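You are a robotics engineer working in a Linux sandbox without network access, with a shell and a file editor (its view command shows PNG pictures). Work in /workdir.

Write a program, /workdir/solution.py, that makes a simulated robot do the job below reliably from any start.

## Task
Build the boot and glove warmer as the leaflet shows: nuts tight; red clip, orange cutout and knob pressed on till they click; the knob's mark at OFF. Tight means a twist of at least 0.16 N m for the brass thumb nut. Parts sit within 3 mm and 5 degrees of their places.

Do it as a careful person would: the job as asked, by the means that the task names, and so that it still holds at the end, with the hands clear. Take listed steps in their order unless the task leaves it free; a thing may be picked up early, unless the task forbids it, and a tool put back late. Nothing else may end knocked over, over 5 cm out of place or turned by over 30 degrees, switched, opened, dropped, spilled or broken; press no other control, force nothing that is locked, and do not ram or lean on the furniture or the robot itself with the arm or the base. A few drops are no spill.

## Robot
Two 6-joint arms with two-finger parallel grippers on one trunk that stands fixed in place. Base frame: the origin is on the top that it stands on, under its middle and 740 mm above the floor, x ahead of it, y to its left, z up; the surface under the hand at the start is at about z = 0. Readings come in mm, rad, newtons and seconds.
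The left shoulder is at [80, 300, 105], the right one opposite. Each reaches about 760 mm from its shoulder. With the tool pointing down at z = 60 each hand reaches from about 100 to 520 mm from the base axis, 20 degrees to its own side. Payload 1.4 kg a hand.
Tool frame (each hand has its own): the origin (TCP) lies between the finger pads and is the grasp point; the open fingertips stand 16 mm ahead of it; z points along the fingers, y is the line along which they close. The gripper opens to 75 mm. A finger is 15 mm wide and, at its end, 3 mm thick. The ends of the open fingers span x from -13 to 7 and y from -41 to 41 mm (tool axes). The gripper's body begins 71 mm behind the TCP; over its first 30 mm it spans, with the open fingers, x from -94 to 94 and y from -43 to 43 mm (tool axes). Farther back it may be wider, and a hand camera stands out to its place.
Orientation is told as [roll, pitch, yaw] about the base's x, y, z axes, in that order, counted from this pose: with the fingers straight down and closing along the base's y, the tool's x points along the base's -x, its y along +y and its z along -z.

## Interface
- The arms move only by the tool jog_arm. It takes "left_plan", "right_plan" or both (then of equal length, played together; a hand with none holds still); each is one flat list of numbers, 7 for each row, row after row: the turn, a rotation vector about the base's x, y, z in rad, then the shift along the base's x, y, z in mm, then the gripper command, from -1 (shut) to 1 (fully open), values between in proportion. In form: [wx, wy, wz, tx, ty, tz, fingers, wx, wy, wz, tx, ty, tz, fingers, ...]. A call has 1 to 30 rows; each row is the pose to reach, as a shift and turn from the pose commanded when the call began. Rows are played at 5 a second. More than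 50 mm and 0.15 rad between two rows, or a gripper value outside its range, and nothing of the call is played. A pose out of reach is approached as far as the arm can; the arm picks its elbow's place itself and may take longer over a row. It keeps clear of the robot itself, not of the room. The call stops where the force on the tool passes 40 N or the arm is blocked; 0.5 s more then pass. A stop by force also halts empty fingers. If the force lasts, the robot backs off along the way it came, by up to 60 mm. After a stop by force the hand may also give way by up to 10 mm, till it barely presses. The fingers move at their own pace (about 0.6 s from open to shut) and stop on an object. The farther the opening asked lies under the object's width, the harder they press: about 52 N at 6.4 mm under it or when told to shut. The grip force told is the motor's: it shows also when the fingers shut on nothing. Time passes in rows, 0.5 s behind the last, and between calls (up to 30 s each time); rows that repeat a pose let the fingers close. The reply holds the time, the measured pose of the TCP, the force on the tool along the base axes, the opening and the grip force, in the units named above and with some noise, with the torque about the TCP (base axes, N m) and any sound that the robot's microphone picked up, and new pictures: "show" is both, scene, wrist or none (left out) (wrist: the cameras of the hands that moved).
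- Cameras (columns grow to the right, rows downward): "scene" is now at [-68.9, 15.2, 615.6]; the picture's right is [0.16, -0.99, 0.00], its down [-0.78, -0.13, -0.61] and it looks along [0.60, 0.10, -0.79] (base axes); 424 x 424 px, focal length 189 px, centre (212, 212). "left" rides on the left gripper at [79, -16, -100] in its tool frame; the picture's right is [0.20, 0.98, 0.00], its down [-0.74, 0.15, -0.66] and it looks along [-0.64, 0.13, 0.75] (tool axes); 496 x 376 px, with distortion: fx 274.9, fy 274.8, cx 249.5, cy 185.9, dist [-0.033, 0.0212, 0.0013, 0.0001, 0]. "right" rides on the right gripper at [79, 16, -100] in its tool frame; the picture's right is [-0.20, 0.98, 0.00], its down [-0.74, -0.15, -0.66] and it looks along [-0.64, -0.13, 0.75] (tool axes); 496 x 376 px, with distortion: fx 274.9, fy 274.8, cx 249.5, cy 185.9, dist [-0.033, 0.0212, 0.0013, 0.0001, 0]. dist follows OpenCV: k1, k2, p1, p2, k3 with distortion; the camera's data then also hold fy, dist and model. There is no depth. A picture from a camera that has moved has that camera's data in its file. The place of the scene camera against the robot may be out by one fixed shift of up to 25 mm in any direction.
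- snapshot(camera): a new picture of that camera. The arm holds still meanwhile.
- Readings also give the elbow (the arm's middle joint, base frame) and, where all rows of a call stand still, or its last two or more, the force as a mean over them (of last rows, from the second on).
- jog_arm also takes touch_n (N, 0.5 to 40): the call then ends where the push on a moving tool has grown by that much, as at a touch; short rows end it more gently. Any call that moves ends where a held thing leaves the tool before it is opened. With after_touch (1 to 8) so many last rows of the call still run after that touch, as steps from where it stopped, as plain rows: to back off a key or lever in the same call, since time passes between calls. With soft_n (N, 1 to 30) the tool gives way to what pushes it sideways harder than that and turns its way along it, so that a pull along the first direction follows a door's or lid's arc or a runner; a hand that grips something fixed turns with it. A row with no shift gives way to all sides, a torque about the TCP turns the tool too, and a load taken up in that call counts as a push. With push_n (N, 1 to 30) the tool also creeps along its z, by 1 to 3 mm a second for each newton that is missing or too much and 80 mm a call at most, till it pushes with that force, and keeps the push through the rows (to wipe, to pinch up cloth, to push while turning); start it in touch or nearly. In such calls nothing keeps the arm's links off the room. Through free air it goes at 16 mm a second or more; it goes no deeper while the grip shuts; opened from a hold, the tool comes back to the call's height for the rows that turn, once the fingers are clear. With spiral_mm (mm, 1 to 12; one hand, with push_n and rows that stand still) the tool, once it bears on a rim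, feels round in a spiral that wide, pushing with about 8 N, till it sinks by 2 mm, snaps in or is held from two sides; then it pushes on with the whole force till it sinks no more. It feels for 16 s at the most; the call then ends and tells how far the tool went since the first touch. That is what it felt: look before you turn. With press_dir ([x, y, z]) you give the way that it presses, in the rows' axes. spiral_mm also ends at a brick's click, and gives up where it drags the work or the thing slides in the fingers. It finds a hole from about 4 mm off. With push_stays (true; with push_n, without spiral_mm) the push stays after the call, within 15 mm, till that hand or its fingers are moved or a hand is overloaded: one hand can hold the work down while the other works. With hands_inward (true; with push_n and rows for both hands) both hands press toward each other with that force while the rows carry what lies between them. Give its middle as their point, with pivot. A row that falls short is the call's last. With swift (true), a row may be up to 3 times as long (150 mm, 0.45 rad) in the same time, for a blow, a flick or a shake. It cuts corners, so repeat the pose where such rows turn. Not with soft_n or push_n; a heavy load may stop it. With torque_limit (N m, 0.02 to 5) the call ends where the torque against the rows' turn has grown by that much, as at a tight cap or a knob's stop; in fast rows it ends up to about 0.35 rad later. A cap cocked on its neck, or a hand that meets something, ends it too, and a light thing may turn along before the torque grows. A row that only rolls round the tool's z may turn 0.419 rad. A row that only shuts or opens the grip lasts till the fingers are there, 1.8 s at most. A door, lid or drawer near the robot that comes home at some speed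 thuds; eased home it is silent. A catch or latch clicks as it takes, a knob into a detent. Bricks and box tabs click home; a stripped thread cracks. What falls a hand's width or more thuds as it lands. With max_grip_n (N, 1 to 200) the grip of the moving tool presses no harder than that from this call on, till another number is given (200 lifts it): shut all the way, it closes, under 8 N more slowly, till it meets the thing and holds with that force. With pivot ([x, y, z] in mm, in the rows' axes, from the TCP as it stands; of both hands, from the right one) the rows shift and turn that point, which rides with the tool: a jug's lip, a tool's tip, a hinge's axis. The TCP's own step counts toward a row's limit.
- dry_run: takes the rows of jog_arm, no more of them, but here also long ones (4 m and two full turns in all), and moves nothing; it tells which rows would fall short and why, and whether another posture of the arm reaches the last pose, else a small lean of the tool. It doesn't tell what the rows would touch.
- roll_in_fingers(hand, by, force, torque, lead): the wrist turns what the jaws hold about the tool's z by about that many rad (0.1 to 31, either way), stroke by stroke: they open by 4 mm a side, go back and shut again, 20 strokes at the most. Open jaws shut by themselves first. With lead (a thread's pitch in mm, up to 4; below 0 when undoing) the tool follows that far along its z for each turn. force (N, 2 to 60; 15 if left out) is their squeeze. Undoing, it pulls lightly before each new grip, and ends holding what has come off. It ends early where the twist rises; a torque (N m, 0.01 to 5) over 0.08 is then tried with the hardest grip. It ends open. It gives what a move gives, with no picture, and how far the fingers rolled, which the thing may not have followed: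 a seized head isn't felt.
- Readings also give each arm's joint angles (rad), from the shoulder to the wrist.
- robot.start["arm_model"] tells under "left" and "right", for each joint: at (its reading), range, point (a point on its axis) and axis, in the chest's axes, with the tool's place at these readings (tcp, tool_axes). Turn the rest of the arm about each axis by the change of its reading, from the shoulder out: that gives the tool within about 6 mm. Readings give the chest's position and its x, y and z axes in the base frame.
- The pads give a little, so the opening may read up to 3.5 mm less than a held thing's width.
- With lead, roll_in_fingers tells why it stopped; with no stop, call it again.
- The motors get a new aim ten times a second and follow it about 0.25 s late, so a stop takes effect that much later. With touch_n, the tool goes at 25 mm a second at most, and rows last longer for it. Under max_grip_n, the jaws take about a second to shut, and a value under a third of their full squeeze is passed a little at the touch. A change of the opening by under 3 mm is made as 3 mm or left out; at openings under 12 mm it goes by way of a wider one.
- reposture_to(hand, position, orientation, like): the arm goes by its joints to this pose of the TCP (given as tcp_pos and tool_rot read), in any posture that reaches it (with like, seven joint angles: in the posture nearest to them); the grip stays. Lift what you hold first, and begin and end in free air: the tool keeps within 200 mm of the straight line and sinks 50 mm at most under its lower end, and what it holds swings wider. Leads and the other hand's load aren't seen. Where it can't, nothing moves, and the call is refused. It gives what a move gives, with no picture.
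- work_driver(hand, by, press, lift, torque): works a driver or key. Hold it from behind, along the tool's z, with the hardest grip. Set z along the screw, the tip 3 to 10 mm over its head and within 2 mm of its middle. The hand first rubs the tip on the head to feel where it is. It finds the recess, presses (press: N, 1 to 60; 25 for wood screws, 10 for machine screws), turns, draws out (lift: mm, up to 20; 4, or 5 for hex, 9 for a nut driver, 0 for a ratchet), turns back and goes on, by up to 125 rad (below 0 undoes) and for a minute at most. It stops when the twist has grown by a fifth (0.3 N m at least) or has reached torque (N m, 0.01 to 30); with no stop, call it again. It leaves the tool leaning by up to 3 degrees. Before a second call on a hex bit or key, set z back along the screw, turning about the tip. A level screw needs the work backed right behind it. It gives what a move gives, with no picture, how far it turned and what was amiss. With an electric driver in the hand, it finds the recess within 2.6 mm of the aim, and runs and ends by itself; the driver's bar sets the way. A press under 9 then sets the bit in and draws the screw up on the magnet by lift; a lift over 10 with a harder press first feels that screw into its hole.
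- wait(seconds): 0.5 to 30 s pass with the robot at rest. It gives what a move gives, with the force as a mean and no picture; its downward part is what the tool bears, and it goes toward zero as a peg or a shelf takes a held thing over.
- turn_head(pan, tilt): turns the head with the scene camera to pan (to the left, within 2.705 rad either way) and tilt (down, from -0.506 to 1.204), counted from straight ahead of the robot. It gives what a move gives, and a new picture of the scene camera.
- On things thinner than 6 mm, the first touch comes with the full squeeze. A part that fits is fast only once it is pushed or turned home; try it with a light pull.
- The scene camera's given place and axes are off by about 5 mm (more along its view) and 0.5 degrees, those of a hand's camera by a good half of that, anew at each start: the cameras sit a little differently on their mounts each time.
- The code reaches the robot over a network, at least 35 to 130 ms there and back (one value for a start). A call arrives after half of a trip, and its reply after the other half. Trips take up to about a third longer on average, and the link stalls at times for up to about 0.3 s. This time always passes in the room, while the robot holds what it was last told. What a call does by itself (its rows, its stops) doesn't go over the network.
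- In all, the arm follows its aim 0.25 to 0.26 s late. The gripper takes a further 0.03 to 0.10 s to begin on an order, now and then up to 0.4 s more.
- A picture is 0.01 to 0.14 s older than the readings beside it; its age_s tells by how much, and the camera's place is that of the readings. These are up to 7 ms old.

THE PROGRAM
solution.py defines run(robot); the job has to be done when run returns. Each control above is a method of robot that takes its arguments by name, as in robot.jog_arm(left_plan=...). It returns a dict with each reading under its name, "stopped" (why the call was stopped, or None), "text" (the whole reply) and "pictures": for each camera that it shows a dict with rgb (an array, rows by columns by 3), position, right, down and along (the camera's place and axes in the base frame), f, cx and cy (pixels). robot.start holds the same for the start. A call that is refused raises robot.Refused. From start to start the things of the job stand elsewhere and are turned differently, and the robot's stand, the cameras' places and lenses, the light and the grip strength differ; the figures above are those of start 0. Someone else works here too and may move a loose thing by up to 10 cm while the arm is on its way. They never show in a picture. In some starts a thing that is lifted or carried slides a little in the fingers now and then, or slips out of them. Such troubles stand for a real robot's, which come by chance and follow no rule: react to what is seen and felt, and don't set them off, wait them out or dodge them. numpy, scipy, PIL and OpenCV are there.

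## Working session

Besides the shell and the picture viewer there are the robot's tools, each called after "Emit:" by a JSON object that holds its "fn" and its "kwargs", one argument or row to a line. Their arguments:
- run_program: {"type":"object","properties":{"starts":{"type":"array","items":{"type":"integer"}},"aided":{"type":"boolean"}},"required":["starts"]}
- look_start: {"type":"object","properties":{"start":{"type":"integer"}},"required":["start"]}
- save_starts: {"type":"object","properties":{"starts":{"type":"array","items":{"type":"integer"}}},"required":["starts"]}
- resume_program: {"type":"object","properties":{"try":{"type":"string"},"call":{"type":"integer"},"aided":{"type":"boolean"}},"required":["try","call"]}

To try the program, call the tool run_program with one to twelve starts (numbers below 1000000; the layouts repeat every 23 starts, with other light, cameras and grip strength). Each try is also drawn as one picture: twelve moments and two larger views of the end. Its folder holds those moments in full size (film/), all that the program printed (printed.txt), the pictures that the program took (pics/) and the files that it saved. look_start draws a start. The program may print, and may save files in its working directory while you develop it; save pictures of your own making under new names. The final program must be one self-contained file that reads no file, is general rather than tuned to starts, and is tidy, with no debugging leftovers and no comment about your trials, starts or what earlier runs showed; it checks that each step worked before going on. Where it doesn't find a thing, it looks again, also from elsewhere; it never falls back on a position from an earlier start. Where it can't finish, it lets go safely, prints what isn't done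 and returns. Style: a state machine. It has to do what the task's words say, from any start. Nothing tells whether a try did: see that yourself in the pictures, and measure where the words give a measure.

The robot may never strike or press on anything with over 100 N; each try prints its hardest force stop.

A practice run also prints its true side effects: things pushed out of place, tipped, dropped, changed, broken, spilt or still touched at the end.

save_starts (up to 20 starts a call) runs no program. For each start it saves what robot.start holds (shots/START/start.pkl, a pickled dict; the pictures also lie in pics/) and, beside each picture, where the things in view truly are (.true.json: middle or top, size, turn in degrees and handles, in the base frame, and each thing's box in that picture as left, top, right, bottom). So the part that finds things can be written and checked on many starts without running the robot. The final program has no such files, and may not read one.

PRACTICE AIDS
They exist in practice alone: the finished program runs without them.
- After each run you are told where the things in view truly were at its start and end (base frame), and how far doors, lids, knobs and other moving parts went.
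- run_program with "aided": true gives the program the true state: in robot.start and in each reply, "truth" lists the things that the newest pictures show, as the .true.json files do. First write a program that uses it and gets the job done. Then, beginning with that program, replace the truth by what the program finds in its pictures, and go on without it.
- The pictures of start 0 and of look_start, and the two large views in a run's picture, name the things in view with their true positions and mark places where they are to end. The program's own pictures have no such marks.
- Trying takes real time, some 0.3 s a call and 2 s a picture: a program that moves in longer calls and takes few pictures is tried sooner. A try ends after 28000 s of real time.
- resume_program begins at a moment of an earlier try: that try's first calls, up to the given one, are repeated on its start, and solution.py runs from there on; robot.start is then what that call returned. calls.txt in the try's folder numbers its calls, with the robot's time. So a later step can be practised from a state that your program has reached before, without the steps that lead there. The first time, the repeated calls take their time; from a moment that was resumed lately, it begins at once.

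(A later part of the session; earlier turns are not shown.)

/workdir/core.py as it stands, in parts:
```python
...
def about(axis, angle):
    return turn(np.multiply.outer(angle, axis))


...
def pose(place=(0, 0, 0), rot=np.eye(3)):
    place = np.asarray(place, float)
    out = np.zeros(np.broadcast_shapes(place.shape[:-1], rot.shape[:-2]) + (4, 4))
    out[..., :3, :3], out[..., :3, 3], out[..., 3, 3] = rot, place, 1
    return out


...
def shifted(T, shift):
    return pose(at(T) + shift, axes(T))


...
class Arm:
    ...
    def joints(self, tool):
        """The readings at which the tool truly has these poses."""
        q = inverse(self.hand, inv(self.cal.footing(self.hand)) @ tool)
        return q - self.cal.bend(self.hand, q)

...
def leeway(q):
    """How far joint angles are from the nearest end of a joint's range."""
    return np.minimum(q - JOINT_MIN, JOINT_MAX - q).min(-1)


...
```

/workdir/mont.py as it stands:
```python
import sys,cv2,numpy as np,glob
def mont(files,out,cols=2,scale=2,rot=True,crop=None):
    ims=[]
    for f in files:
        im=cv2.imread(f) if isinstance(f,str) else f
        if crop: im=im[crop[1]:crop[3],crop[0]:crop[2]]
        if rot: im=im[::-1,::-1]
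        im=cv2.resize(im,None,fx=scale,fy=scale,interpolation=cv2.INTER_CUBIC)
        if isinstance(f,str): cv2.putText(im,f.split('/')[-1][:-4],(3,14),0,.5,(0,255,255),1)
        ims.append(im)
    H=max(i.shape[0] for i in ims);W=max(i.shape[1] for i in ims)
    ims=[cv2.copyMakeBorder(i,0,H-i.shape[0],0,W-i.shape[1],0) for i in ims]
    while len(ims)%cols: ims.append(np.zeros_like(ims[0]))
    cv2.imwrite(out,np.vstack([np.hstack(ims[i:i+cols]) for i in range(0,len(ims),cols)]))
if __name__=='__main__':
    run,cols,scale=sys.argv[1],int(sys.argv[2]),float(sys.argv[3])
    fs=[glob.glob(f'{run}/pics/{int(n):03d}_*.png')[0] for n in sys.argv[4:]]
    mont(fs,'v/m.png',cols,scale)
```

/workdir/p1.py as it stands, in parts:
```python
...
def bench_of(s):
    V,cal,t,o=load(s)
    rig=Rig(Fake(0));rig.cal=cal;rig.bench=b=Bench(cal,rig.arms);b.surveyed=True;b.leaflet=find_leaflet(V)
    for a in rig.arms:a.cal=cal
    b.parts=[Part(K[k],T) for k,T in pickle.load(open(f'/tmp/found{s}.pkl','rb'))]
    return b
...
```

```bash
cd /workdir && for s in 5 17 1 4 14; do echo "--- $s"; grep -v '^  File\|^    [a-z~ ]' runs/013_start$s/log.txt | tail -9 | cut -c1-170; done; grep -v '\[view\|== \|glide miss' runs/013_start0/log.txt | sed -n '/red clip/,$p' | cut -c1-150 | head -150
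```

```text
--- 5
  120 red clip left c4.1 w16 t7>8 [  25. -190.    6.]>[ 0. 62. 50.] hold[-0. -0. 22.]
  125   [view 80]
  125   pre 0.02 61 [ 0.   0.1  0.  -0.3  0.9 -0. ]
  127   glide miss [ 0.1  0.5 -0.   0.6 -0.8 -3.2] [  3.5  13.8 -10.7   4.3  -3.1  -0.4]
  128   glide miss [ 0.1  0.4 -0.2 -0.5 -0.9 -3. ] [-1.7  9.  -3.2 -0.4 -3.4 -1.2]
  129   closed 0.0 16 [0. 0. 0. 0. 0. 0.]
Traceback (most recent call last):
core.Setback: the grasp on the red clip failed
  129 end; cpu 6 real 194
--- 17
  138   hold 0.65 27 [ 0.  -1.9 -0.  -1.5  0.1  0.1] sight 0.81 574 [0.  0.  0.  0.1 0.1 0. ]
  138   hover [ 0.1 -1.4  0.2  1.1  1.1 10.6] [0. 0. 0.]
  141   seek [ 0.3  0.6  0.5 -0.5  0.7  2. ] [-2.1  0.7  0.4]
  143   lower [-0.1 -0.   0.2 -0.2  0.4  1.4] [0.6 0.5 3.2] []
  145   push 4 [ 0.1 -0.   0.5 -0.2  0.4  1.3] [-2.2  0.   4.5] []
  147   push 8 [ 0.2  0.2  0.5 -0.2  0.3  0.8] [1.9 0.7 8.4] []
Traceback (most recent call last):
core.Setback: the left arm was stopped: stopped in row 6 (left hand): the held thing left the tool; the commanded pose is now the measured one
  149 end; cpu 6 real 213
--- 1
   66 == choose call 37
   66 orange cutout left c4.0 w16 t15>15 [-188. -207.    0.]>[54.  5. 12.] hold[ 5. -0. 38.]
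   76   [view 41]
   76   pre 0.2 92 [-0.3  0.6  0.  -0.  -0.3  0. ]
   78   glide miss [-0.2 -0.2 -0.3 -0.1 -0.5 -0. ] [-1.3 -2.7  3.4 -5.2  1.2 -2.5]
   79   closed 0.0 16 [-0.  -0.1 -0.2 -0.1  0.  -0.2]
Traceback (most recent call last):
core.Setback: the grasp on the orange cutout failed
   79 end; cpu 17 real 94
--- 4
  204   glide miss [-0.2 -0.3 -0.6 -3.  -0.3 -1.4] [ -9.8  -1.7   6.5 -11.9   3.2   1.6]
  205   glide miss [ 0.1 -0.1 -0.6 -2.8 -0.7 -1.1] [-10.3   2.4   1.5  -6.2   2.8   3.1]
  206   closed 15.0 16 [ 0.  -0.3 -0.3 -1.7 -0.5 -0.1]
  208   [view 91]
  208   hold 0.82 84 [-0.1  0.1  0.1  0.9  0.2  0.6] sight 0.78 5 [-0. -0.  0.  0.  0.  0.]
  208 == deliver call 91
Traceback (most recent call last):
core.Setback: the right arm was stopped: out of reach
  213 end; cpu 50 real 259
--- 14
  376   glide miss [ 0.3 -0.2  0.2  0.6  1.9  0.6] [-0.3  0.2 -1.8 -3.4  2.8 -1.4]
  377   glide miss [ 0.2 -0.1  0.2  0.4  2.   0.3] [ 0.7  1.6 -3.  -1.6  3.  -0.4]
  379   closed 55.4 56 [ 0.2 -0.3 -0.1  1.5  0.8  0.6]
  380   [view 173]
  380   hold 0.8 89 [-0.1 -6.2 -0.1 -3.1  0.6  0. ] sight 0.99 41 [-0.  0. -0.  0.  0. -0.]
  380 == deliver call 173
Traceback (most recent call last):
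Refused: row 12 steps farther than a row can; nothing moved
  380 end; cpu 78 real 478
  168 red clip right c5.1 w16 t15>15 [145. -84.   6.]>[ 0. 62. 50.] hold[ 1. -0. 22.]
  173   pre 0.74 61 [ 0.6 -1.8  0.  -0.6 -0.5 -0.3]
  177   closed 14.7 16 [-0.1  0.1  0.1  0.   0.1 -0.1]
  178   hold 0.71 31 [-0.3 -0.8  0.1 -1.   0.5 -0. ] sight 0.92 108 [-0. -0. -0.  0.  0. -0.]
  182   hold 0.69 30 [-0.2 -1.4  0.  -1.5  0.2  0.3] sight 0.76 680 [ 0.  -0.  -0.  -0.1 -0.   0. ]
  186   hold 0.76 31 [-0.5 -0.8  0.1 -1.   0.5  0.1] sight 0.77 648 [-0.1  0.1 -0.  -0.3  0.2 -0.2]
  186   hover [ 0.1  0.8  0.1 -0.9  0.1  7.5] [0. 0. 0.]
  190   seek [-0.4  0.3  0.1  0.5 -1.2  1. ] [-2.2 -3.6 -0.8]
  191   lower [-0.   0.   0.2  0.5 -0.3  0.8] [1.2 2.3 2.4] []
  193   push 4 [-0.3  0.3  0.3  0.4 -0.3  0.6] [1.5 2.  6.4] []
  195   push 8 [-0.4  0.2  0.3  0.5 -0.7 -0.3] [1.  1.8 7.6] []
  197   push 12 [-0.4  0.3  0.3  0.3 -0.6 -1.2] [ 0.2  1.1 11.8] []
  199   push 16 [-0.6  0.4  0.3 -0.5 -1.  -2.2] [-1.2  0.  13.9] ['heard: snap']
  200   eased [-0.2  0.1  0.1  0.  -0.1 -0.7] [-4.7 -5.2 -2.7]
  203   left 0.67 61 [-0.6 -1.3 -0.   0.3 -0.  -0.7]
  203 dust filter right c3.5 w12 t8>8 [ 110. -335.    7.]>[  0. -36.  12.] hold[ 3. -0. 40.]
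  209   pre 0.84 123 [-0.4 -0.4 -1.1 -0.2 -0.4  0.1]
  213   closed 11.2 12 [-0.   0.   0.3 -0.1 -0.2 -0.2]
  214   hold 0.79 70 [ 0.8 -0.2  0.7 -0.5 -0.4 -0.6] sight 0.98 42 [ 0.  0. -0. -0. -0.  0.]
  219   hold 0.78 70 [ 0.6 -0.4  0.7 -1.1 -0.3  0.1] sight 0.77 589 [ 0.1  0.1  0.  -0.1 -0.2  0.4]
  224   hold 0.79 70 [ 0.8  0.1  0.4 -0.2 -0.3 -0.5] sight 0.8 538 [-0.1  0.1  0.   0.2 -0.2  0.1]
  224   hover [-0.3  0.3  0.3  0.3  0.9 21. ] [0. 0. 0.]
  227   seek [-0.3  0.5  0.3 -1.2 -0.7 14.9] [-2.6 -2.9 -0.6]
  227   hold 0.76 70 [ 0.7 -0.   0.4  0.1 -0.2 -0.2] sight 0.76 532 [0.1 0.  0.1 0.1 0.1 0.3]
  227   touching [-0.1  0.2  0.3 -1.3 -0.1 15.8]
  230   hover [-0.   0.1  0.1  0.7  0.2 20.9] [0. 0. 0.]
  233   seek [-0.2  0.2  0.3  0.1 -0.5 10.8] [1.1 1.7 1.5]
  235   lower [-0.1  0.2  0.3 -0.4 -0.2  2.5] [1.4 1.7 1.2] []
  237   lower [ 0.   0.1  0.3 -0.1 -0.4  1.6] [2.  1.8 2.8] []
  239   push 4 [-0.1  0.1  0.2  0.  -0.6  1.4] [-1.1 -0.9  1.4] []
  241   push 8 [-0.1 -0.1  0.2 -0.1 -1.   0.6] [0.3 0.9 7.6] []
  242   eased [ 0.1 -0.1  0.2  0.2 -0.4  1.7] [-1.  -2.1 -0.8]
  245   left 0.85 77 [-0.6  0.3  0.6 -1.3 -0.   0.9]
  245 charcoal filter right c4.0 w56 t15>15 [ 175. -437.   -0.]>[  0. -72.  12.] hold[ 7. -0. 39.]
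  251   pre 0.99 107 [-0.4 -0.7 -0.2  1.1 -0.4 -0. ]
  255   closed 54.9 56 [ 0.2 -0.   0.   0.5  0.5 -0.6]
  257   hold 0.98 88 [-0.3 -0.4  0.2 -0.1  0.  -0.3] sight 0.99 11 [-0. -0.  0.  0.  0. -0.]
  262   hold 0.82 82 [-0.3 -0.8  0.1 -0.5 -0.2  0.1] sight 0.74 781 [-0.1 -0.2  0.   0.2 -0.3  0.3]
  267   hold 0.82 81 [-0.1 -1.2  0.2 -0.5  0.  -0.3] sight 0.76 542 [-0.2 -0.1 -0.1 -0.1 -0.4 -0. ]
  267   hover [ 0.2  0.1 -0.2 -1.1 -0.9 20.5] [0. 0. 0.]
  270   seek [-0.   0.4  0.1  0.2  0.7 11.2] [ 3.9  1.8 -0.1]
  272   lower [0.2 0.1 0.2 0.2 0.  0.2] [-2.9  0.  -1.1] []
  274   push 4 [ 0.2  0.1  0.4  0.4 -0.  -0.3] [0.4 0.3 2.2] []
  276   push 8 [ 0.1  0.1  0.4  0.1 -0.2 -1. ] [-1.4 -0.2  5.5] []
  277   eased [ 0.2 -0.   0.3  0.5  0.2 -0.1] [-3.3 -1.3 -1. ]
  281   left 0.75 71 [ 0.8  0.1  0.7 -0.5  1.  -0.8]
  281 deck left c3.3 w14 t8>8 [-84. 392.   6.]>[ 0.  0. 66.] hold[ 1. -0. 27.]
  290   pre 0.84 388 [ 0.5 -0.  -0.   0.4  0.3  1.2]
  294   closed 15.7 14 [ 0.  -0.4 -0.   1.5  0.4  0.4]
  295   hold 0.75 327 [ 0.   0.1  0.3  0.3  0.2 -1.1] sight 0.97 8 [ 0. -0. -0.  0.  0.  0.]
  304   hold 0.7 325 [-0.1 -0.   0.4  0.3  0.2 -1. ] sight 0.87 123 [0.  0.  0.  0.  0.1 0. ]
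  308   hold 0.67 325 [-0.1 -0.2  0.3  0.3  0.3 -1.1] sight 0.82 165 [-0.  0.  0.  0.  0. -0.]
  308   hover [ 0.5  0.7  0.1 -0.7  0.4 18. ] [0. 0. 0.]
  312   seek [ 0.8  1.   0.2 -0.8  0.6 10.5] [ 3.9 -2.8 -0.8]
  313   lower [-0.1  0.1  0.2 -0.3 -0.2  0.2] [ 2.9 -2.4  0.3] []
  315   push 4 [-0.1  0.2  0.2 -0.3 -0.6 -0.3] [ 2.6 -2.3  3.1] []
  317   eased [-0.   0.1  0.  -0.3 -0.7  0.6] [ 3.3 -2.4 -0.6]
  320   left 0.77 371 [-0.2  0.1  0.1  0.  -0.   0.5]
  320 knob right c4.3 w28 t15>15 [ -60. -200.    6.]>[-110.    0.   37.] hold[ 1. -0. 21.]
  329   pre 0.79 88 [-0.8 -1.2 -1.5  0.4 -0.3 -0.3]
  332   closed 26.6 28 [-0.   0.1 -0.1 -0.6 -0.4 -0.6]
  333   hold 0.66 54 [ 0.2 -1.  -0.  -1.2 -0.2  0.7] sight 0.99 46 [-0.  0. -0. -0.  0.  0.]
  338   hold 0.6 53 [ 0.1  0.2 -0.1 -0.8 -0.3  0.4] sight 0.7 474 [-0.  -0.1  0.1 -1.  -0.2  0.6]
  343   hold 0.61 54 [ 0.3 -0.6 -0.  -1.1 -0.2  0.5] sight 0.7 455 [-0.   0.   0.  -0.7 -0.1  0.2]
  343   hover [-0.7 -0.3 -0.2  0.7 -1.5 12.6] [0. 0. 0.]
  346   seek [-0.3  0.2  0.3 -0.3 -0.5  6. ] [1.9 2.6 1.3]
  348   lower [-0.1  0.   0.2 -0.2 -0.2  0.3] [0.6 1.5 1. ] []
  350   push 4 [-0.2  0.1  0.4 -0.1 -0.1  0. ] [2.  3.  3.5] []
  351   push 8 [-0.4  0.1  0.4 -0.3 -0.8 -0.6] [-0.2 -1.   6.1] []
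  353   push 12 [-0.4  0.1  0.2 -0.5 -0.6 -1.4] [ 1.7  2.6 11.6] []
  355   push 16 [-0.5  0.1  0.2 -0.6 -0.9 -2.3] [ 0.1  1.1 16.9] ['heard: snap']
  356   eased [-0.1 -0.1  0.3  0.1 -0.7 -1.2] [ 1.2  1.3 -0.7]
  360   left 0.8 74 [-0.3 -0.5 -1.3 -0.7 -0.  -1.2]
  360 thumb nut right c4.9 w30 t22>23 [  35. -449.   -0.]>[  0. 108.  72.] hold[ 2. -0. 22.]
  365   pre 0.77 93 [ 2.  -0.2 -0.  -0.8 -0.5  0.2]
  370   closed 28.0 30 [ 0.  -0.   0.   0.  -0.   0.1]
  371   hold 0.68 65 [ 0.1 -0.2 -0.  -0.3 -0.4 -0.4] sight 0.99 32 [ 0.  0. -0.  0.  0. -0.]
  378   hold 0.65 68 [-0.1  0.4  0.  -0.1 -0.1 -0.5] sight 0.95 58 [ 0. -0. -0.  0. -0. -0.]
  382   hold 0.69 66 [-0.1 -3.3  0.1 -0.9 -0.1  0.4] sight 0.98 48 [-0. -0. -0.  0. -0. -0.]
  382   hover [ 3.  -1.6  0.  -1.   0.  20. ] [0. 0. 0.]
  386   seek [-0.6  0.4  0.   0.6 -0.2 10.1] [-5.4 -8.3 -4.5]
  387   lower [ 0.7 -0.2 -0.6  1.3  1.8  6.2] [4.7 8.1 6.6] []
  389   lower [ 1.  -0.3 -0.7  1.2  2.1  6. ] [0.7 1.5 4.1] []
  391   eased [ 0.7 -0.1 -0.8  1.1  1.6  7.2] [-3.7 -4.7 -3.4]
  446 clock: 446.0
left_tcp_pos: [205.3, 397.3, 299.0]
left_tool_rot: [-0.007, -0.745, 0.597]
left_force: [0.0, 1.2, 0.3]
left_mean force: [-0.08, 0.17, 0.36]
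left_moment: [-0.03, -0.01, -0.04]
left_gripper_width: 20.6
left_gripper_force: 0.0
left_joint angles: [-0.597, -0.602, 0.0, 1.602, 1.396, 1.566, 0.002]
left_elbow: [-46.8, 227.1, 322.9]
right_tcp_pos: [361.2, 92.3, 93.3]
right_tool_rot: [0.236, 0.199, -1.206]
right_force: [-0.3, 0.3, 1.5]
right_mean force: [-0.36, -0.65, 0.47]
right_moment: [0.02, -0.03, -0.01]
right_gripper_width: 0.0
right_gripper_force: 0.0
right_joint angles: [0.813, 0.52
  446   rolled [  21.8   35.1 -122.    15.7   -8.    -1.3] [-0.3  0.3  1.5]
  448 clock: 448.3
left_tcp_pos: [205.3, 397.3, 299.0]
left_tool_rot: [-0.007, -0.745, 0.597]
left_force: [0.8, 0.8, 0.1]
left_mean force: [-0.01, 0.3, 0.19]
left_moment: [0.01, -0.03, -0.06]
left_gripper_width: 20.6
left_gripper_force: 0.1
left_joint angles: [-0.597, -0.602, 0.0, 1.602, 1.396, 1.566, 0.002]
left_elbow: [-46.8, 227.1, 322.9]
right_tcp_pos: [361.1, 92.3, 93.2]
right_tool_rot: [0.236, 0.199, -1.206]
right_force: [-0.5, -1.2, 0.4]
right_mean force: [-0.02, -0.52, 0.63]
right_moment: [-0.02, 0.0, -0.02]
right_gripper_width: 0.0
right_gripper_force: 0.0
right_joint angles: [0.813, 0.52, 
  448   rolled [  21.8   35.1 -122.    15.6   -8.    -1.4] [-0.5 -1.2  0.4]
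  451 clock: 450.6
left_tcp_pos: [205.3, 397.3, 299.0]
left_tool_rot: [-0.007, -0.745, 0.597]
left_force: [-0.6, -0.2, 0.3]
left_mean force: [0.21, 0.37, 0.15]
left_moment: [0.03, 0.0, -0.04]
left_gripper_width: 20.6
left_gripper_force: 0.2
left_joint angles: [-0.597, -0.602, 0.0, 1.602, 1.396, 1.566, 0.002]
left_elbow: [-46.8, 227.1, 322.9]
right_tcp_pos: [361.0, 92.4, 93.1]
right_tool_rot: [0.236, 0.199, -1.206]
right_force: [-0.5, -0.9, 0.0]
right_mean force: [-0.18, -0.43, 0.41]
right_moment: [0.01, 0.01, 0.01]
right_gripper_width: 0.0
right_gripper_force: 0.1
right_joint angles: [0.813, 0.52, 0
  451   rolled [  21.9   35.1 -122.    15.6   -8.    -1.5] [-0.5 -0.9  0. ]
  455   left 0.65 78 [-0.7  1.8 -0.   0.7 -1.3 -0.7]
  455 thumb nut right c4.0 w30 t7>8 [ 115. -448.   -0.]>[   0. -108.   72.] hold[-0. -0. 23.]
  461   pre 0.67 86 [ 1.9 -0.2 -0.  -0.9 -0.8  0.1]
  465   closed 26.9 30 [ 0.1 -0.2 -0.1  0.2  0.2  0. ]
  466   hold 0.67 53 [ 0.1  1.1 -0.   0.3 -0.3 -0.3] sight 0.99 25 [ 0.  0. -0. -0. -0. -0.]
  471   hold 0.7 53 [ 0.2  1.7 -0.   0.5 -0.2 -0.2] sight 0.9 92 [ 0. -0. -0. -0. -0. -0.]
  475   hold 0.71 53 [-0.   1.6  0.   0.5 -0.2 -0.3] sight 0.87 110 [ 0. -0. -0.  0. -0.  0.]
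  475   hover [ 0.1 -0.1  0.1  0.6  0.1 22.3] [0. 0. 0.]
  478   seek [-0.2  0.3  0.3 -0.4 -0.1 13.6] [1.6 0.4 1.9]
```

```bash
cd /workdir && grep -v '\[view\|== \|glide miss\|^left_\|^right_\|hold ' runs/013_start0/log.txt | sed -n '/^  478/,$p' | cut -c1-150 | head -70; cat runs/013_start0/printed.txt | tail -5; ls runs/013_start0; grep -n roll runs/013_start0/calls.txt
```

```text
  478   seek [-0.2  0.3  0.3 -0.4 -0.1 13.6] [1.6 0.4 1.9]
  480   lower [-0.  -0.2  0.2  1.3 -0.1  7. ] [4.5 3.6 4.6] []
  482   lower [ 0.2 -0.4  0.3  1.3  0.2  6.4] [-2.4  0.8  4.4] []
  483   eased [ 0.2 -0.6  0.2  1.3  0.2  7.1] [ 1.   0.5 -0.2]
  514 clock: 514.5
ches
  514   rolled [ 13.7   7.7 -99.4   2.2   2.4  -0.5] [ 1.1  0.9 -0.1]
  580 clock: 580.2
  580   rolled [  18.7    8.9 -118.2    9.3    0.    -1.4] [-0.9 -0.2  2.8]
  618 clock: 617.8
  618   rolled [  18.6    8.2 -120.5   20.1  -11.1   -3.9] [ 0.3 -0.2  1. ]
  623   left 0.08 82 [0.5 0.2 0.  0.  0.2 0.1]
  623 short pipe left c3.4 w26 t8>8 [152. 273.   6.]>[-42.  52.  72.] hold[ 8. -0. 77.]
  630   pre 0.89 113 [ 0.2 -0.1 -0.  -0.2  0.9  0.4]
  634   closed 24.8 26 [-0.1 -0.  -0.   0.1  0.   0. ]
  640   under 0.15 432 [ 0.3 -0.2 -0.1  0.8  0.   0.1]
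  644   under 0.16 402 [ 0.2 -0.   0.2  0.4 -0.  -0.2]
  644   hover [-0.3  0.2 -0.3  0.6 -0.2 23.7] [0. 0. 0.]
  648   seek [ 0.   0.3  0.5 -0.3  0.4 19.4] [-0.5  0.4  1.9]
  648   under 0.17 416 [ 0.4 -0.   0.1  0.2  0.4  0.1]
  648   touching [-0.2  0.   0.5 -0.3  0.2 19.5]
  651   hover [-0.3  0.3  0.  -0.2 -0.2 24.1] [0. 0. 0.]
  654   seek [ 0.1  0.3  0.4 -0.   0.2 19.9] [ 2.6 -3.2  6.4]
  654   under 0.19 415 [ 0.3 -0.1 -0.2  0.7 -0.2  0.2]
  654   touching [ 0.3  0.3  0.8 -0.8  0.6 20. ]
  657   hover [-0.2  0.1  0.   0.  -0.4 24.3] [0. 0. 0.]
  660   seek [-0.2 -0.   0.4  0.4 -1.2 19.6] [ 2.1 -2.1  5. ]
  664   hover [-0.1  0.1 -0.   0.7 -0.5 23.5] [0.3 0.4 0. ]
  667   seek [ 0.3  0.2  0.   0.4  0.9 19.9] [ 0.5 -0.8  1.7]
  670   hover [ 0.3  0.1 -0.  -1.7 -0.6 23.6] [-0.6 -0.1  0. ]
  673   seek [-0.2  0.2  0.3 -2.7 -0.6 19.5] [ 1.2 -0.7  3.5]
  676   hover [-0.  -0.2 -0.1  0.3 -0.4 25. ] [ 0.7 -0.4  0. ]
  679   seek [-0.1  0.2  0.3 -0.3 -1.3 19.9] [ 1.7 -0.5  2.6]
  682   hover [-0.2  0.  -0.   0.   0.8 24.3] [-0.2  0.9  0. ]
  685   seek [ 0.1  0.2  0.4 -0.4  0.7 19.9] [ 1.5 -0.8  4. ]
  688   hover [ 0.   0.1  0.  -0.5 -1.  24.6] [-0.5 -0.9  0. ]
  692   seek [-0.2  0.1  0.4 -1.3 -1.4 19.4] [-2.1  2.8 -1.8]
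  695   hover [-0.1  0.1 -0.1  1.2  0.2 24.2] [1.  0.4 0. ]
  698   seek [-0.   0.2  0.4  1.7 -0.4 19.7] [ 2.9 -2.2  6.3]
  701   hover [ 0.1 -0.1 -0.1 -1.3  0.5 22.6] [-1.1  0.5  0. ]
  704   seek [ 0.1  0.3  0.1 -1.6 -0.1 20.1] [ 1.  -1.6  4.1]
  707   hover [ 0.3  0.1 -0.  -0.2  0.3 24.4] [ 0.5 -1.2  0. ]
  710   seek [-0.   0.   0.4  1.  -2.7 19.5] [ 2.6 -2.2  4. ]
  713   hover [-0.1  0.2  0.   0.5  1.2 22.8] [0.4 1.3 0. ]
  716   seek [ 0.2  0.2  0.4  0.4  1.6 19.6] [ 1.4 -0.9  3.4]
  720   hover [ 0.1 -0.1  0.  -1.4 -1.3 23.9] [-1.2 -0.7  0. ]
  723   seek [ 0.2  0.2  0.3 -2.4 -0.9 19.5] [-2.7  3.2 -0.8]
  726   hover [ 0.1  0.1 -0.   0.3  0.1 24. ] [ 1.5 -0.3  0. ]
  729   seek [-0.1 -0.1  0.3  0.7 -0.8 19.4] [0.4 0.7 1.3]
Traceback (most recent call last):
  File "/workdir/harness.py", line 66, in drive
    else: state=state()
                ~~~~~^^
  File "/workdir/core.py", line 1998, in deliver
    self.hands.fit(self.plan)
    ~~~~~~~~~~~~~~^^^^^^^^^^^
  File "/workdir/core.py", line 1847, in fit
    seat = self.enter(plan)
  File "/workdir/core.py", line 1843, in enter
    raise Setback(f"the {plan.part.kind.name} didn't find its seat")
core.Setback: the short pipe didn't find its seat
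  729 end; cpu 31 real 1276
calls.txt
ck105.pkl
ck113.pkl
ck129.pkl
ck137.pkl
ck14.pkl
ck155.pkl
ck163.pkl
ck177.pkl
ck186.pkl
ck200.pkl
ck208.pkl
ck21.pkl
ck224.pkl
ck232.pkl
ck254.pkl
ck262.pkl
ck28.pkl
ck283.pkl
ck292.pkl
ck36.pkl
ck43.pkl
ck6.pkl
ck60.pkl
ck67.pkl
ck83.pkl
ck91.pkl
film
film.png
log.txt
pics
printed.txt
solution.py
trace.pkl
views
244:244 446.0 s roll_in_fingers
246:246 448.3 s roll_in_fingers
248:248 450.6 s roll_in_fingers
273:273 514.5 s roll_in_fingers
275:275 580.2 s roll_in_fingers
277:277 617.8 s roll_in_fingers
```

View /workdir/runs/013_start0/film.png

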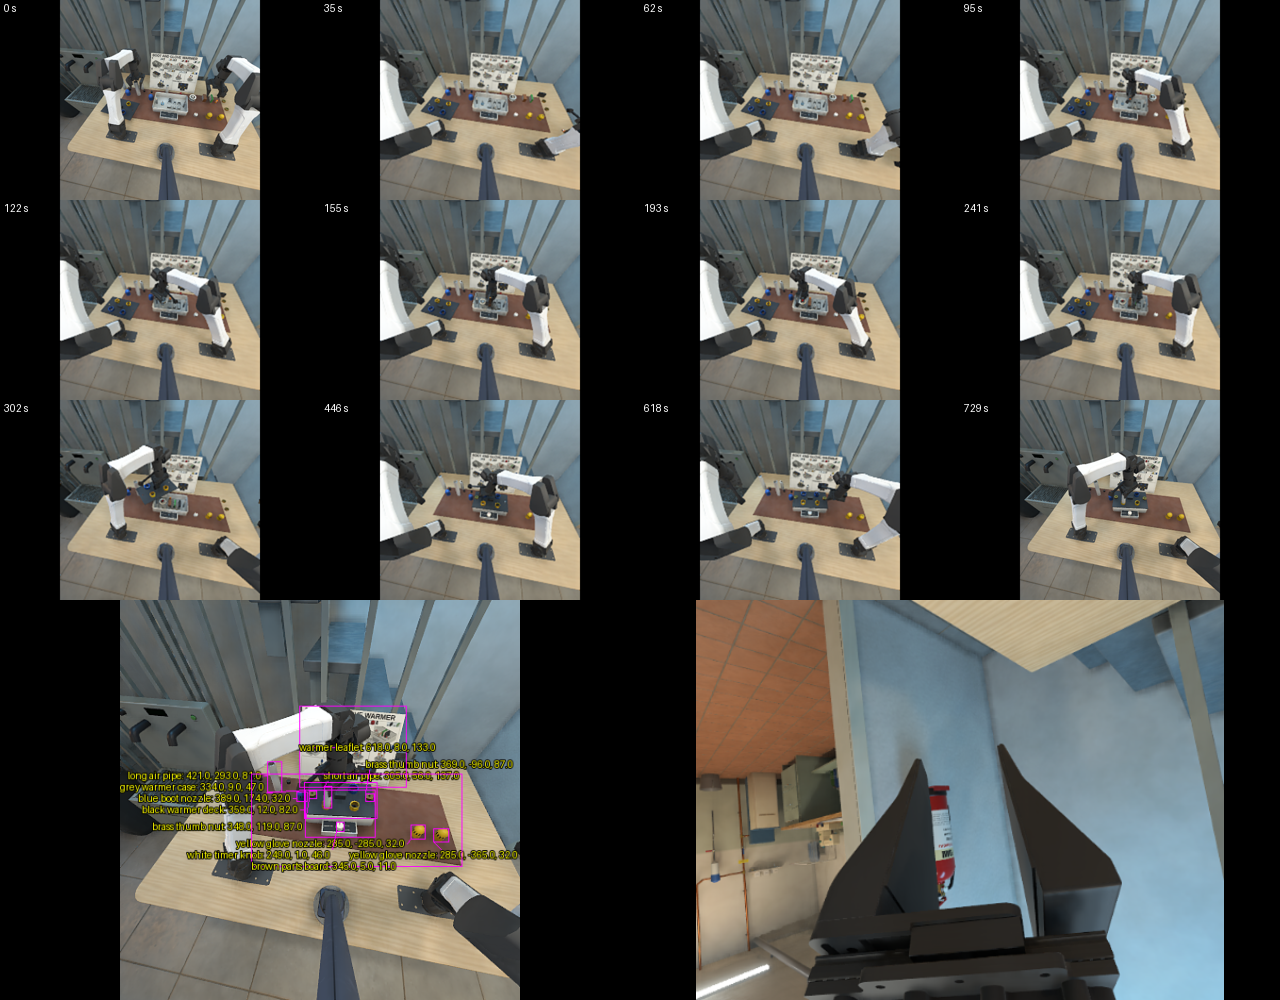

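```bash
cd /workdir && ls runs/013_start0/views | sort -n | tr '\n' ' '; python3 vw.py 013_start0 262 264 267 272 274 276 h=60 raw=1
```

```text
9.pkl 14.pkl 16.pkl 21.pkl 23.pkl 28.pkl 31.pkl 36.pkl 38.pkl 43.pkl 46.pkl 49.pkl 60.pkl 63.pkl 67.pkl 69.pkl 72.pkl 83.pkl 86.pkl 91.pkl 93.pkl 96.pkl 105.pkl 108.pkl 113.pkl 115.pkl 118.pkl 129.pkl 132.pkl 137.pkl 139.pkl 142.pkl 144.pkl 155.pkl 158.pkl 163.pkl 165.pkl 168.pkl 177.pkl 181.pkl 186.pkl 189.pkl 192.pkl 200.pkl 204.pkl 208.pkl 210.pkl 213.pkl 224.pkl 227.pkl 232.pkl 235.pkl 238.pkl 243.pkl 245.pkl 247.pkl 249.pkl 254.pkl 257.pkl 262.pkl 264.pkl 267.pkl 272.pkl 274.pkl 276.pkl 278.pkl 283.pkl 287.pkl 292.pkl 294.pkl 297.pkl 299.pkl 302.pkl 
```

View /workdir/v/m.png

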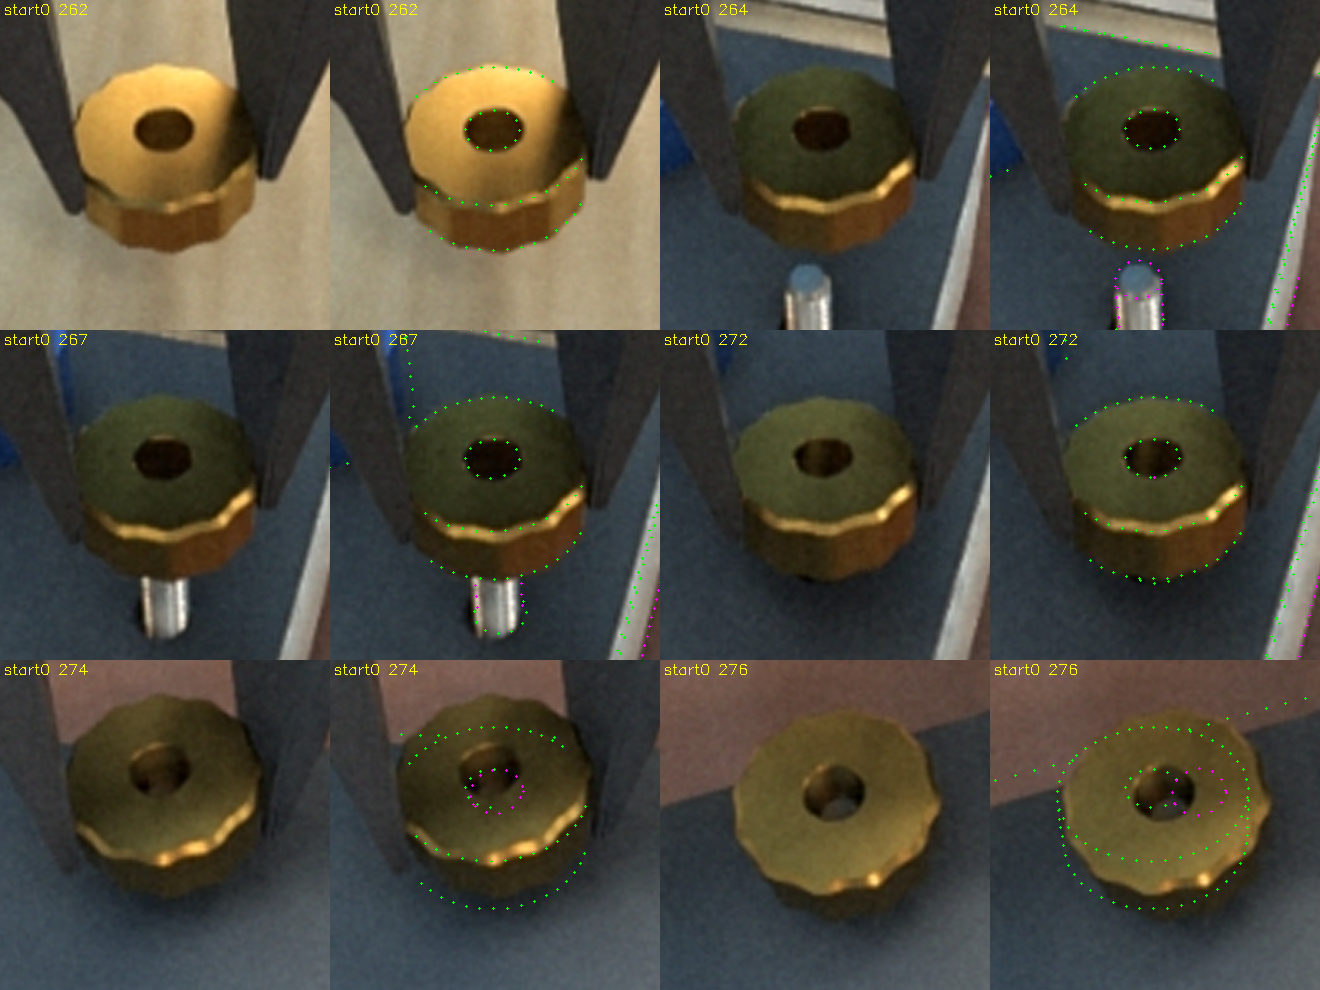

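```bash
cd /workdir && cat > p3.py <<'E'
from p1 import *
for s in (0,1,2,3,18,19,14,4,5,7):
    b=bench_of(s);out=[]
    for st in STEPS[8:10]:
        r=[]
        for arm in b.arms:
            for pitch in np.arange(-30,31,5):
                rot=about(Y,rad(pitch))@DOWN;g=pose(10*Z-rot@(-1.5,0,11),rot)
                th=rad(np.arange(0,720,5));ok=np.ones(len(th),bool)
                for dz in(0,8): ok&=leeway(arm.joints(shifted(st.seat,dz*Z)@pose(rot=about(Z,th))@g))>0.03
                run=max((len(list(x)) for k,x in itertools.groupby(ok) if k),default=0)*5
                r.append((run,arm.hand[0],int(pitch)))
        out.append(sorted(r,key=lambda x:-x[0]+abs(x[2]))[:3])
    print(s,b.cal.values[-2:].round(),*out)
E
python3 p3.py
```

```text
0 [340.   6.] [(250, 'l', 5), (240, 'l', 0), (250, 'l', 10)] [(245, 'r', 0), (245, 'r', 5), (235, 'r', -5)]
1 [343. 201.] [(255, 'l', 5), (245, 'l', 0), (255, 'l', 10)] [(250, 'l', 5), (240, 'l', 0), (240, 'l', -5)]
2 [341.  59.] [(245, 'l', 0), (250, 'l', 5), (255, 'l', 10)] [(245, 'r', 0), (235, 'r', -5), (235, 'r', -10)]
3 [341. 102.] [(250, 'l', 5), (240, 'l', 0), (250, 'l', 10)] [(245, 'r', 0), (240, 'l', -5), (235, 'r', -5)]
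18 [298. 103.] [(250, 'l', 0), (260, 'l', 10), (250, 'l', 5)] [(240, 'r', 0), (240, 'r', -5), (235, 'l', -5)]
19 [335. 103.] [(250, 'l', 0), (260, 'l', 10), (250, 'l', 5)] [(240, 'r', 0), (240, 'l', -5), (240, 'r', -5)]
14 [299. 156.] [(250, 'l', 0), (255, 'l', 5), (260, 'l', 10)] [(245, 'l', 0), (245, 'l', 5), (235, 'l', -5)]
4 [ 347. -195.] [(250, 'r', 5), (240, 'r', 0), (240, 'r', -5)] [(245, 'r', 0), (250, 'r', 5), (255, 'r', 10)]
5 [345. 203.] [(245, 'l', 0), (250, 'l', 5), (255, 'l', 10)] [(240, 'l', 0), (240, 'l', -5), (230, 'l', -10)]
7 [347. 205.] [(245, 'l', 0), (250, 'l', 5), (255, 'l', 10)] [(245, 'l', 0), (245, 'l', 5), (240, 'l', -5)]
```

```bash
cd /workdir && grep -v '== \|^  File\|^    [a-z~ ]' runs/013_start1/log.txt | cut -c1-150 | head -42; python3 vw.py 013_start1 9 14 21 23 28 30 37 41 h=60 raw=0 ahead=35 2>&1 | tail -1; ls runs/013_start1/views runs/013_start5/views
```

```text
   10 orange cutout right c15.1 w16 t3>0 [  92. -455.    8.]>[  -2. -482.    8.] hold[-24.  -0.  13.]
   27   [view 9]
   27   pre 0.53 101 [-0.3  0.4  1.9 -1.7 -0.6 -0.3]
   29   glide miss [-0.1 -0.3  0.2  0.7  1.5 -0.8] [ 2.5  0.1  2.4 -6.2 -1.7 -1.9]
   30   glide miss [ 0.  -0.1  0.3  0.7  1.3  0. ] [ 1.   0.2 -1.2 -1.2  0.9  1.5]
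   31   closed 14.7 16 [-0.   0.   0.  -0.1  0.1 -0. ]
   32   [view 14]
   32   hold 0.27 30 [ 0.2 -0.1  0.2  0.5 -0.8 -0.4] sight 0.7 34 [-0.  0. -0.  0. -0. -0.]
   34   [view 16]
   34   hold 0.2 33 [-0.  -0.3 -0.3 -0.4  0.3 -0.1] sight 0.56 35 [ 0. -0. -0.  0.  0. -0.]
   36   down [ 0.2 -0.2 -0.1  0.9  0.1  1. ]
   39   [view 21]
   39   left 0.48 101 [-0.   0.  -0.  -1.5 -1.4 -0.3]
   39 orange cutout right c9.6 w16 t37>53 [  -4. -483.    8.]>[-190. -210.    0.] hold[19. -0. 29.]
   48   [view 24]
   48   pre 0.42 104 [-0.1  0.   0.3 -0.3  0.3 -0.1]
   50   glide miss [-0.2 -0.3  0.6  1.1  1.3 -0.5] [ 5.7  4.1 -2.6 -4.9 -1.4  4.6]
   50   glide miss [ 0.   0.1  0.2  0.8  1.6 -0.4] [ 5.7  3.1 -2.  -1.  -1.7 -5.4]
   52   closed 14.7 16 [-0.  -0.   0.   0.1  0.2 -0. ]
   53   [view 29]
   53   hold 0.33 84 [-0.   3.   0.2  2.  -0.3 -0.3] sight 0.83 50 [-0.  -0.  -0.   0.   0.1 -0.1]
   60   [view 32]
   60   hold 0.43 84 [ 0.1  2.4  0.1  1.9 -0.4  0.1] sight 0.58 417 [-0.1 -0.3 -0.2  0.4 -0.2 -0.3]
   62   down [ 0.5 -0.2  0.2 -0.5  1.5  4. ]
   66   [view 37]
   66   left 0.26 104 [0.  0.  0.  1.8 3.3 0. ]
   66 orange cutout left c4.0 w16 t15>15 [-188. -207.    0.]>[54.  5. 12.] hold[ 5. -0. 38.]
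   76   [view 41]
   76   pre 0.2 92 [-0.3  0.6  0.  -0.  -0.3  0. ]
   78   glide miss [-0.2 -0.2 -0.3 -0.1 -0.5 -0. ] [-1.3 -2.7  3.4 -5.2  1.2 -2.5]
   79   closed 0.0 16 [-0.  -0.1 -0.2 -0.1  0.  -0.2]
Traceback (most recent call last):
core.Setback: the grasp on the orange cutout failed
   79 end; cpu 17 real 94
IndexError: list index out of range
runs/013_start1/views:
14.pkl
16.pkl
21.pkl
24.pkl
29.pkl
32.pkl
37.pkl
41.pkl
9.pkl

runs/013_start5/views:
14.pkl
16.pkl
19.pkl
31.pkl
34.pkl
38.pkl
40.pkl
43.pkl
54.pkl
57.pkl
62.pkl
64.pkl
67.pkl
77.pkl
80.pkl
9.pkl
```

```bash
cd /workdir && python3 vw.py 013_start1 h=50 ahead=12 14 ahead=45 21 24 ahead=15 32 h=80 ahead=45 37 013_start5 h=170 80
```

```text
(no output)
```

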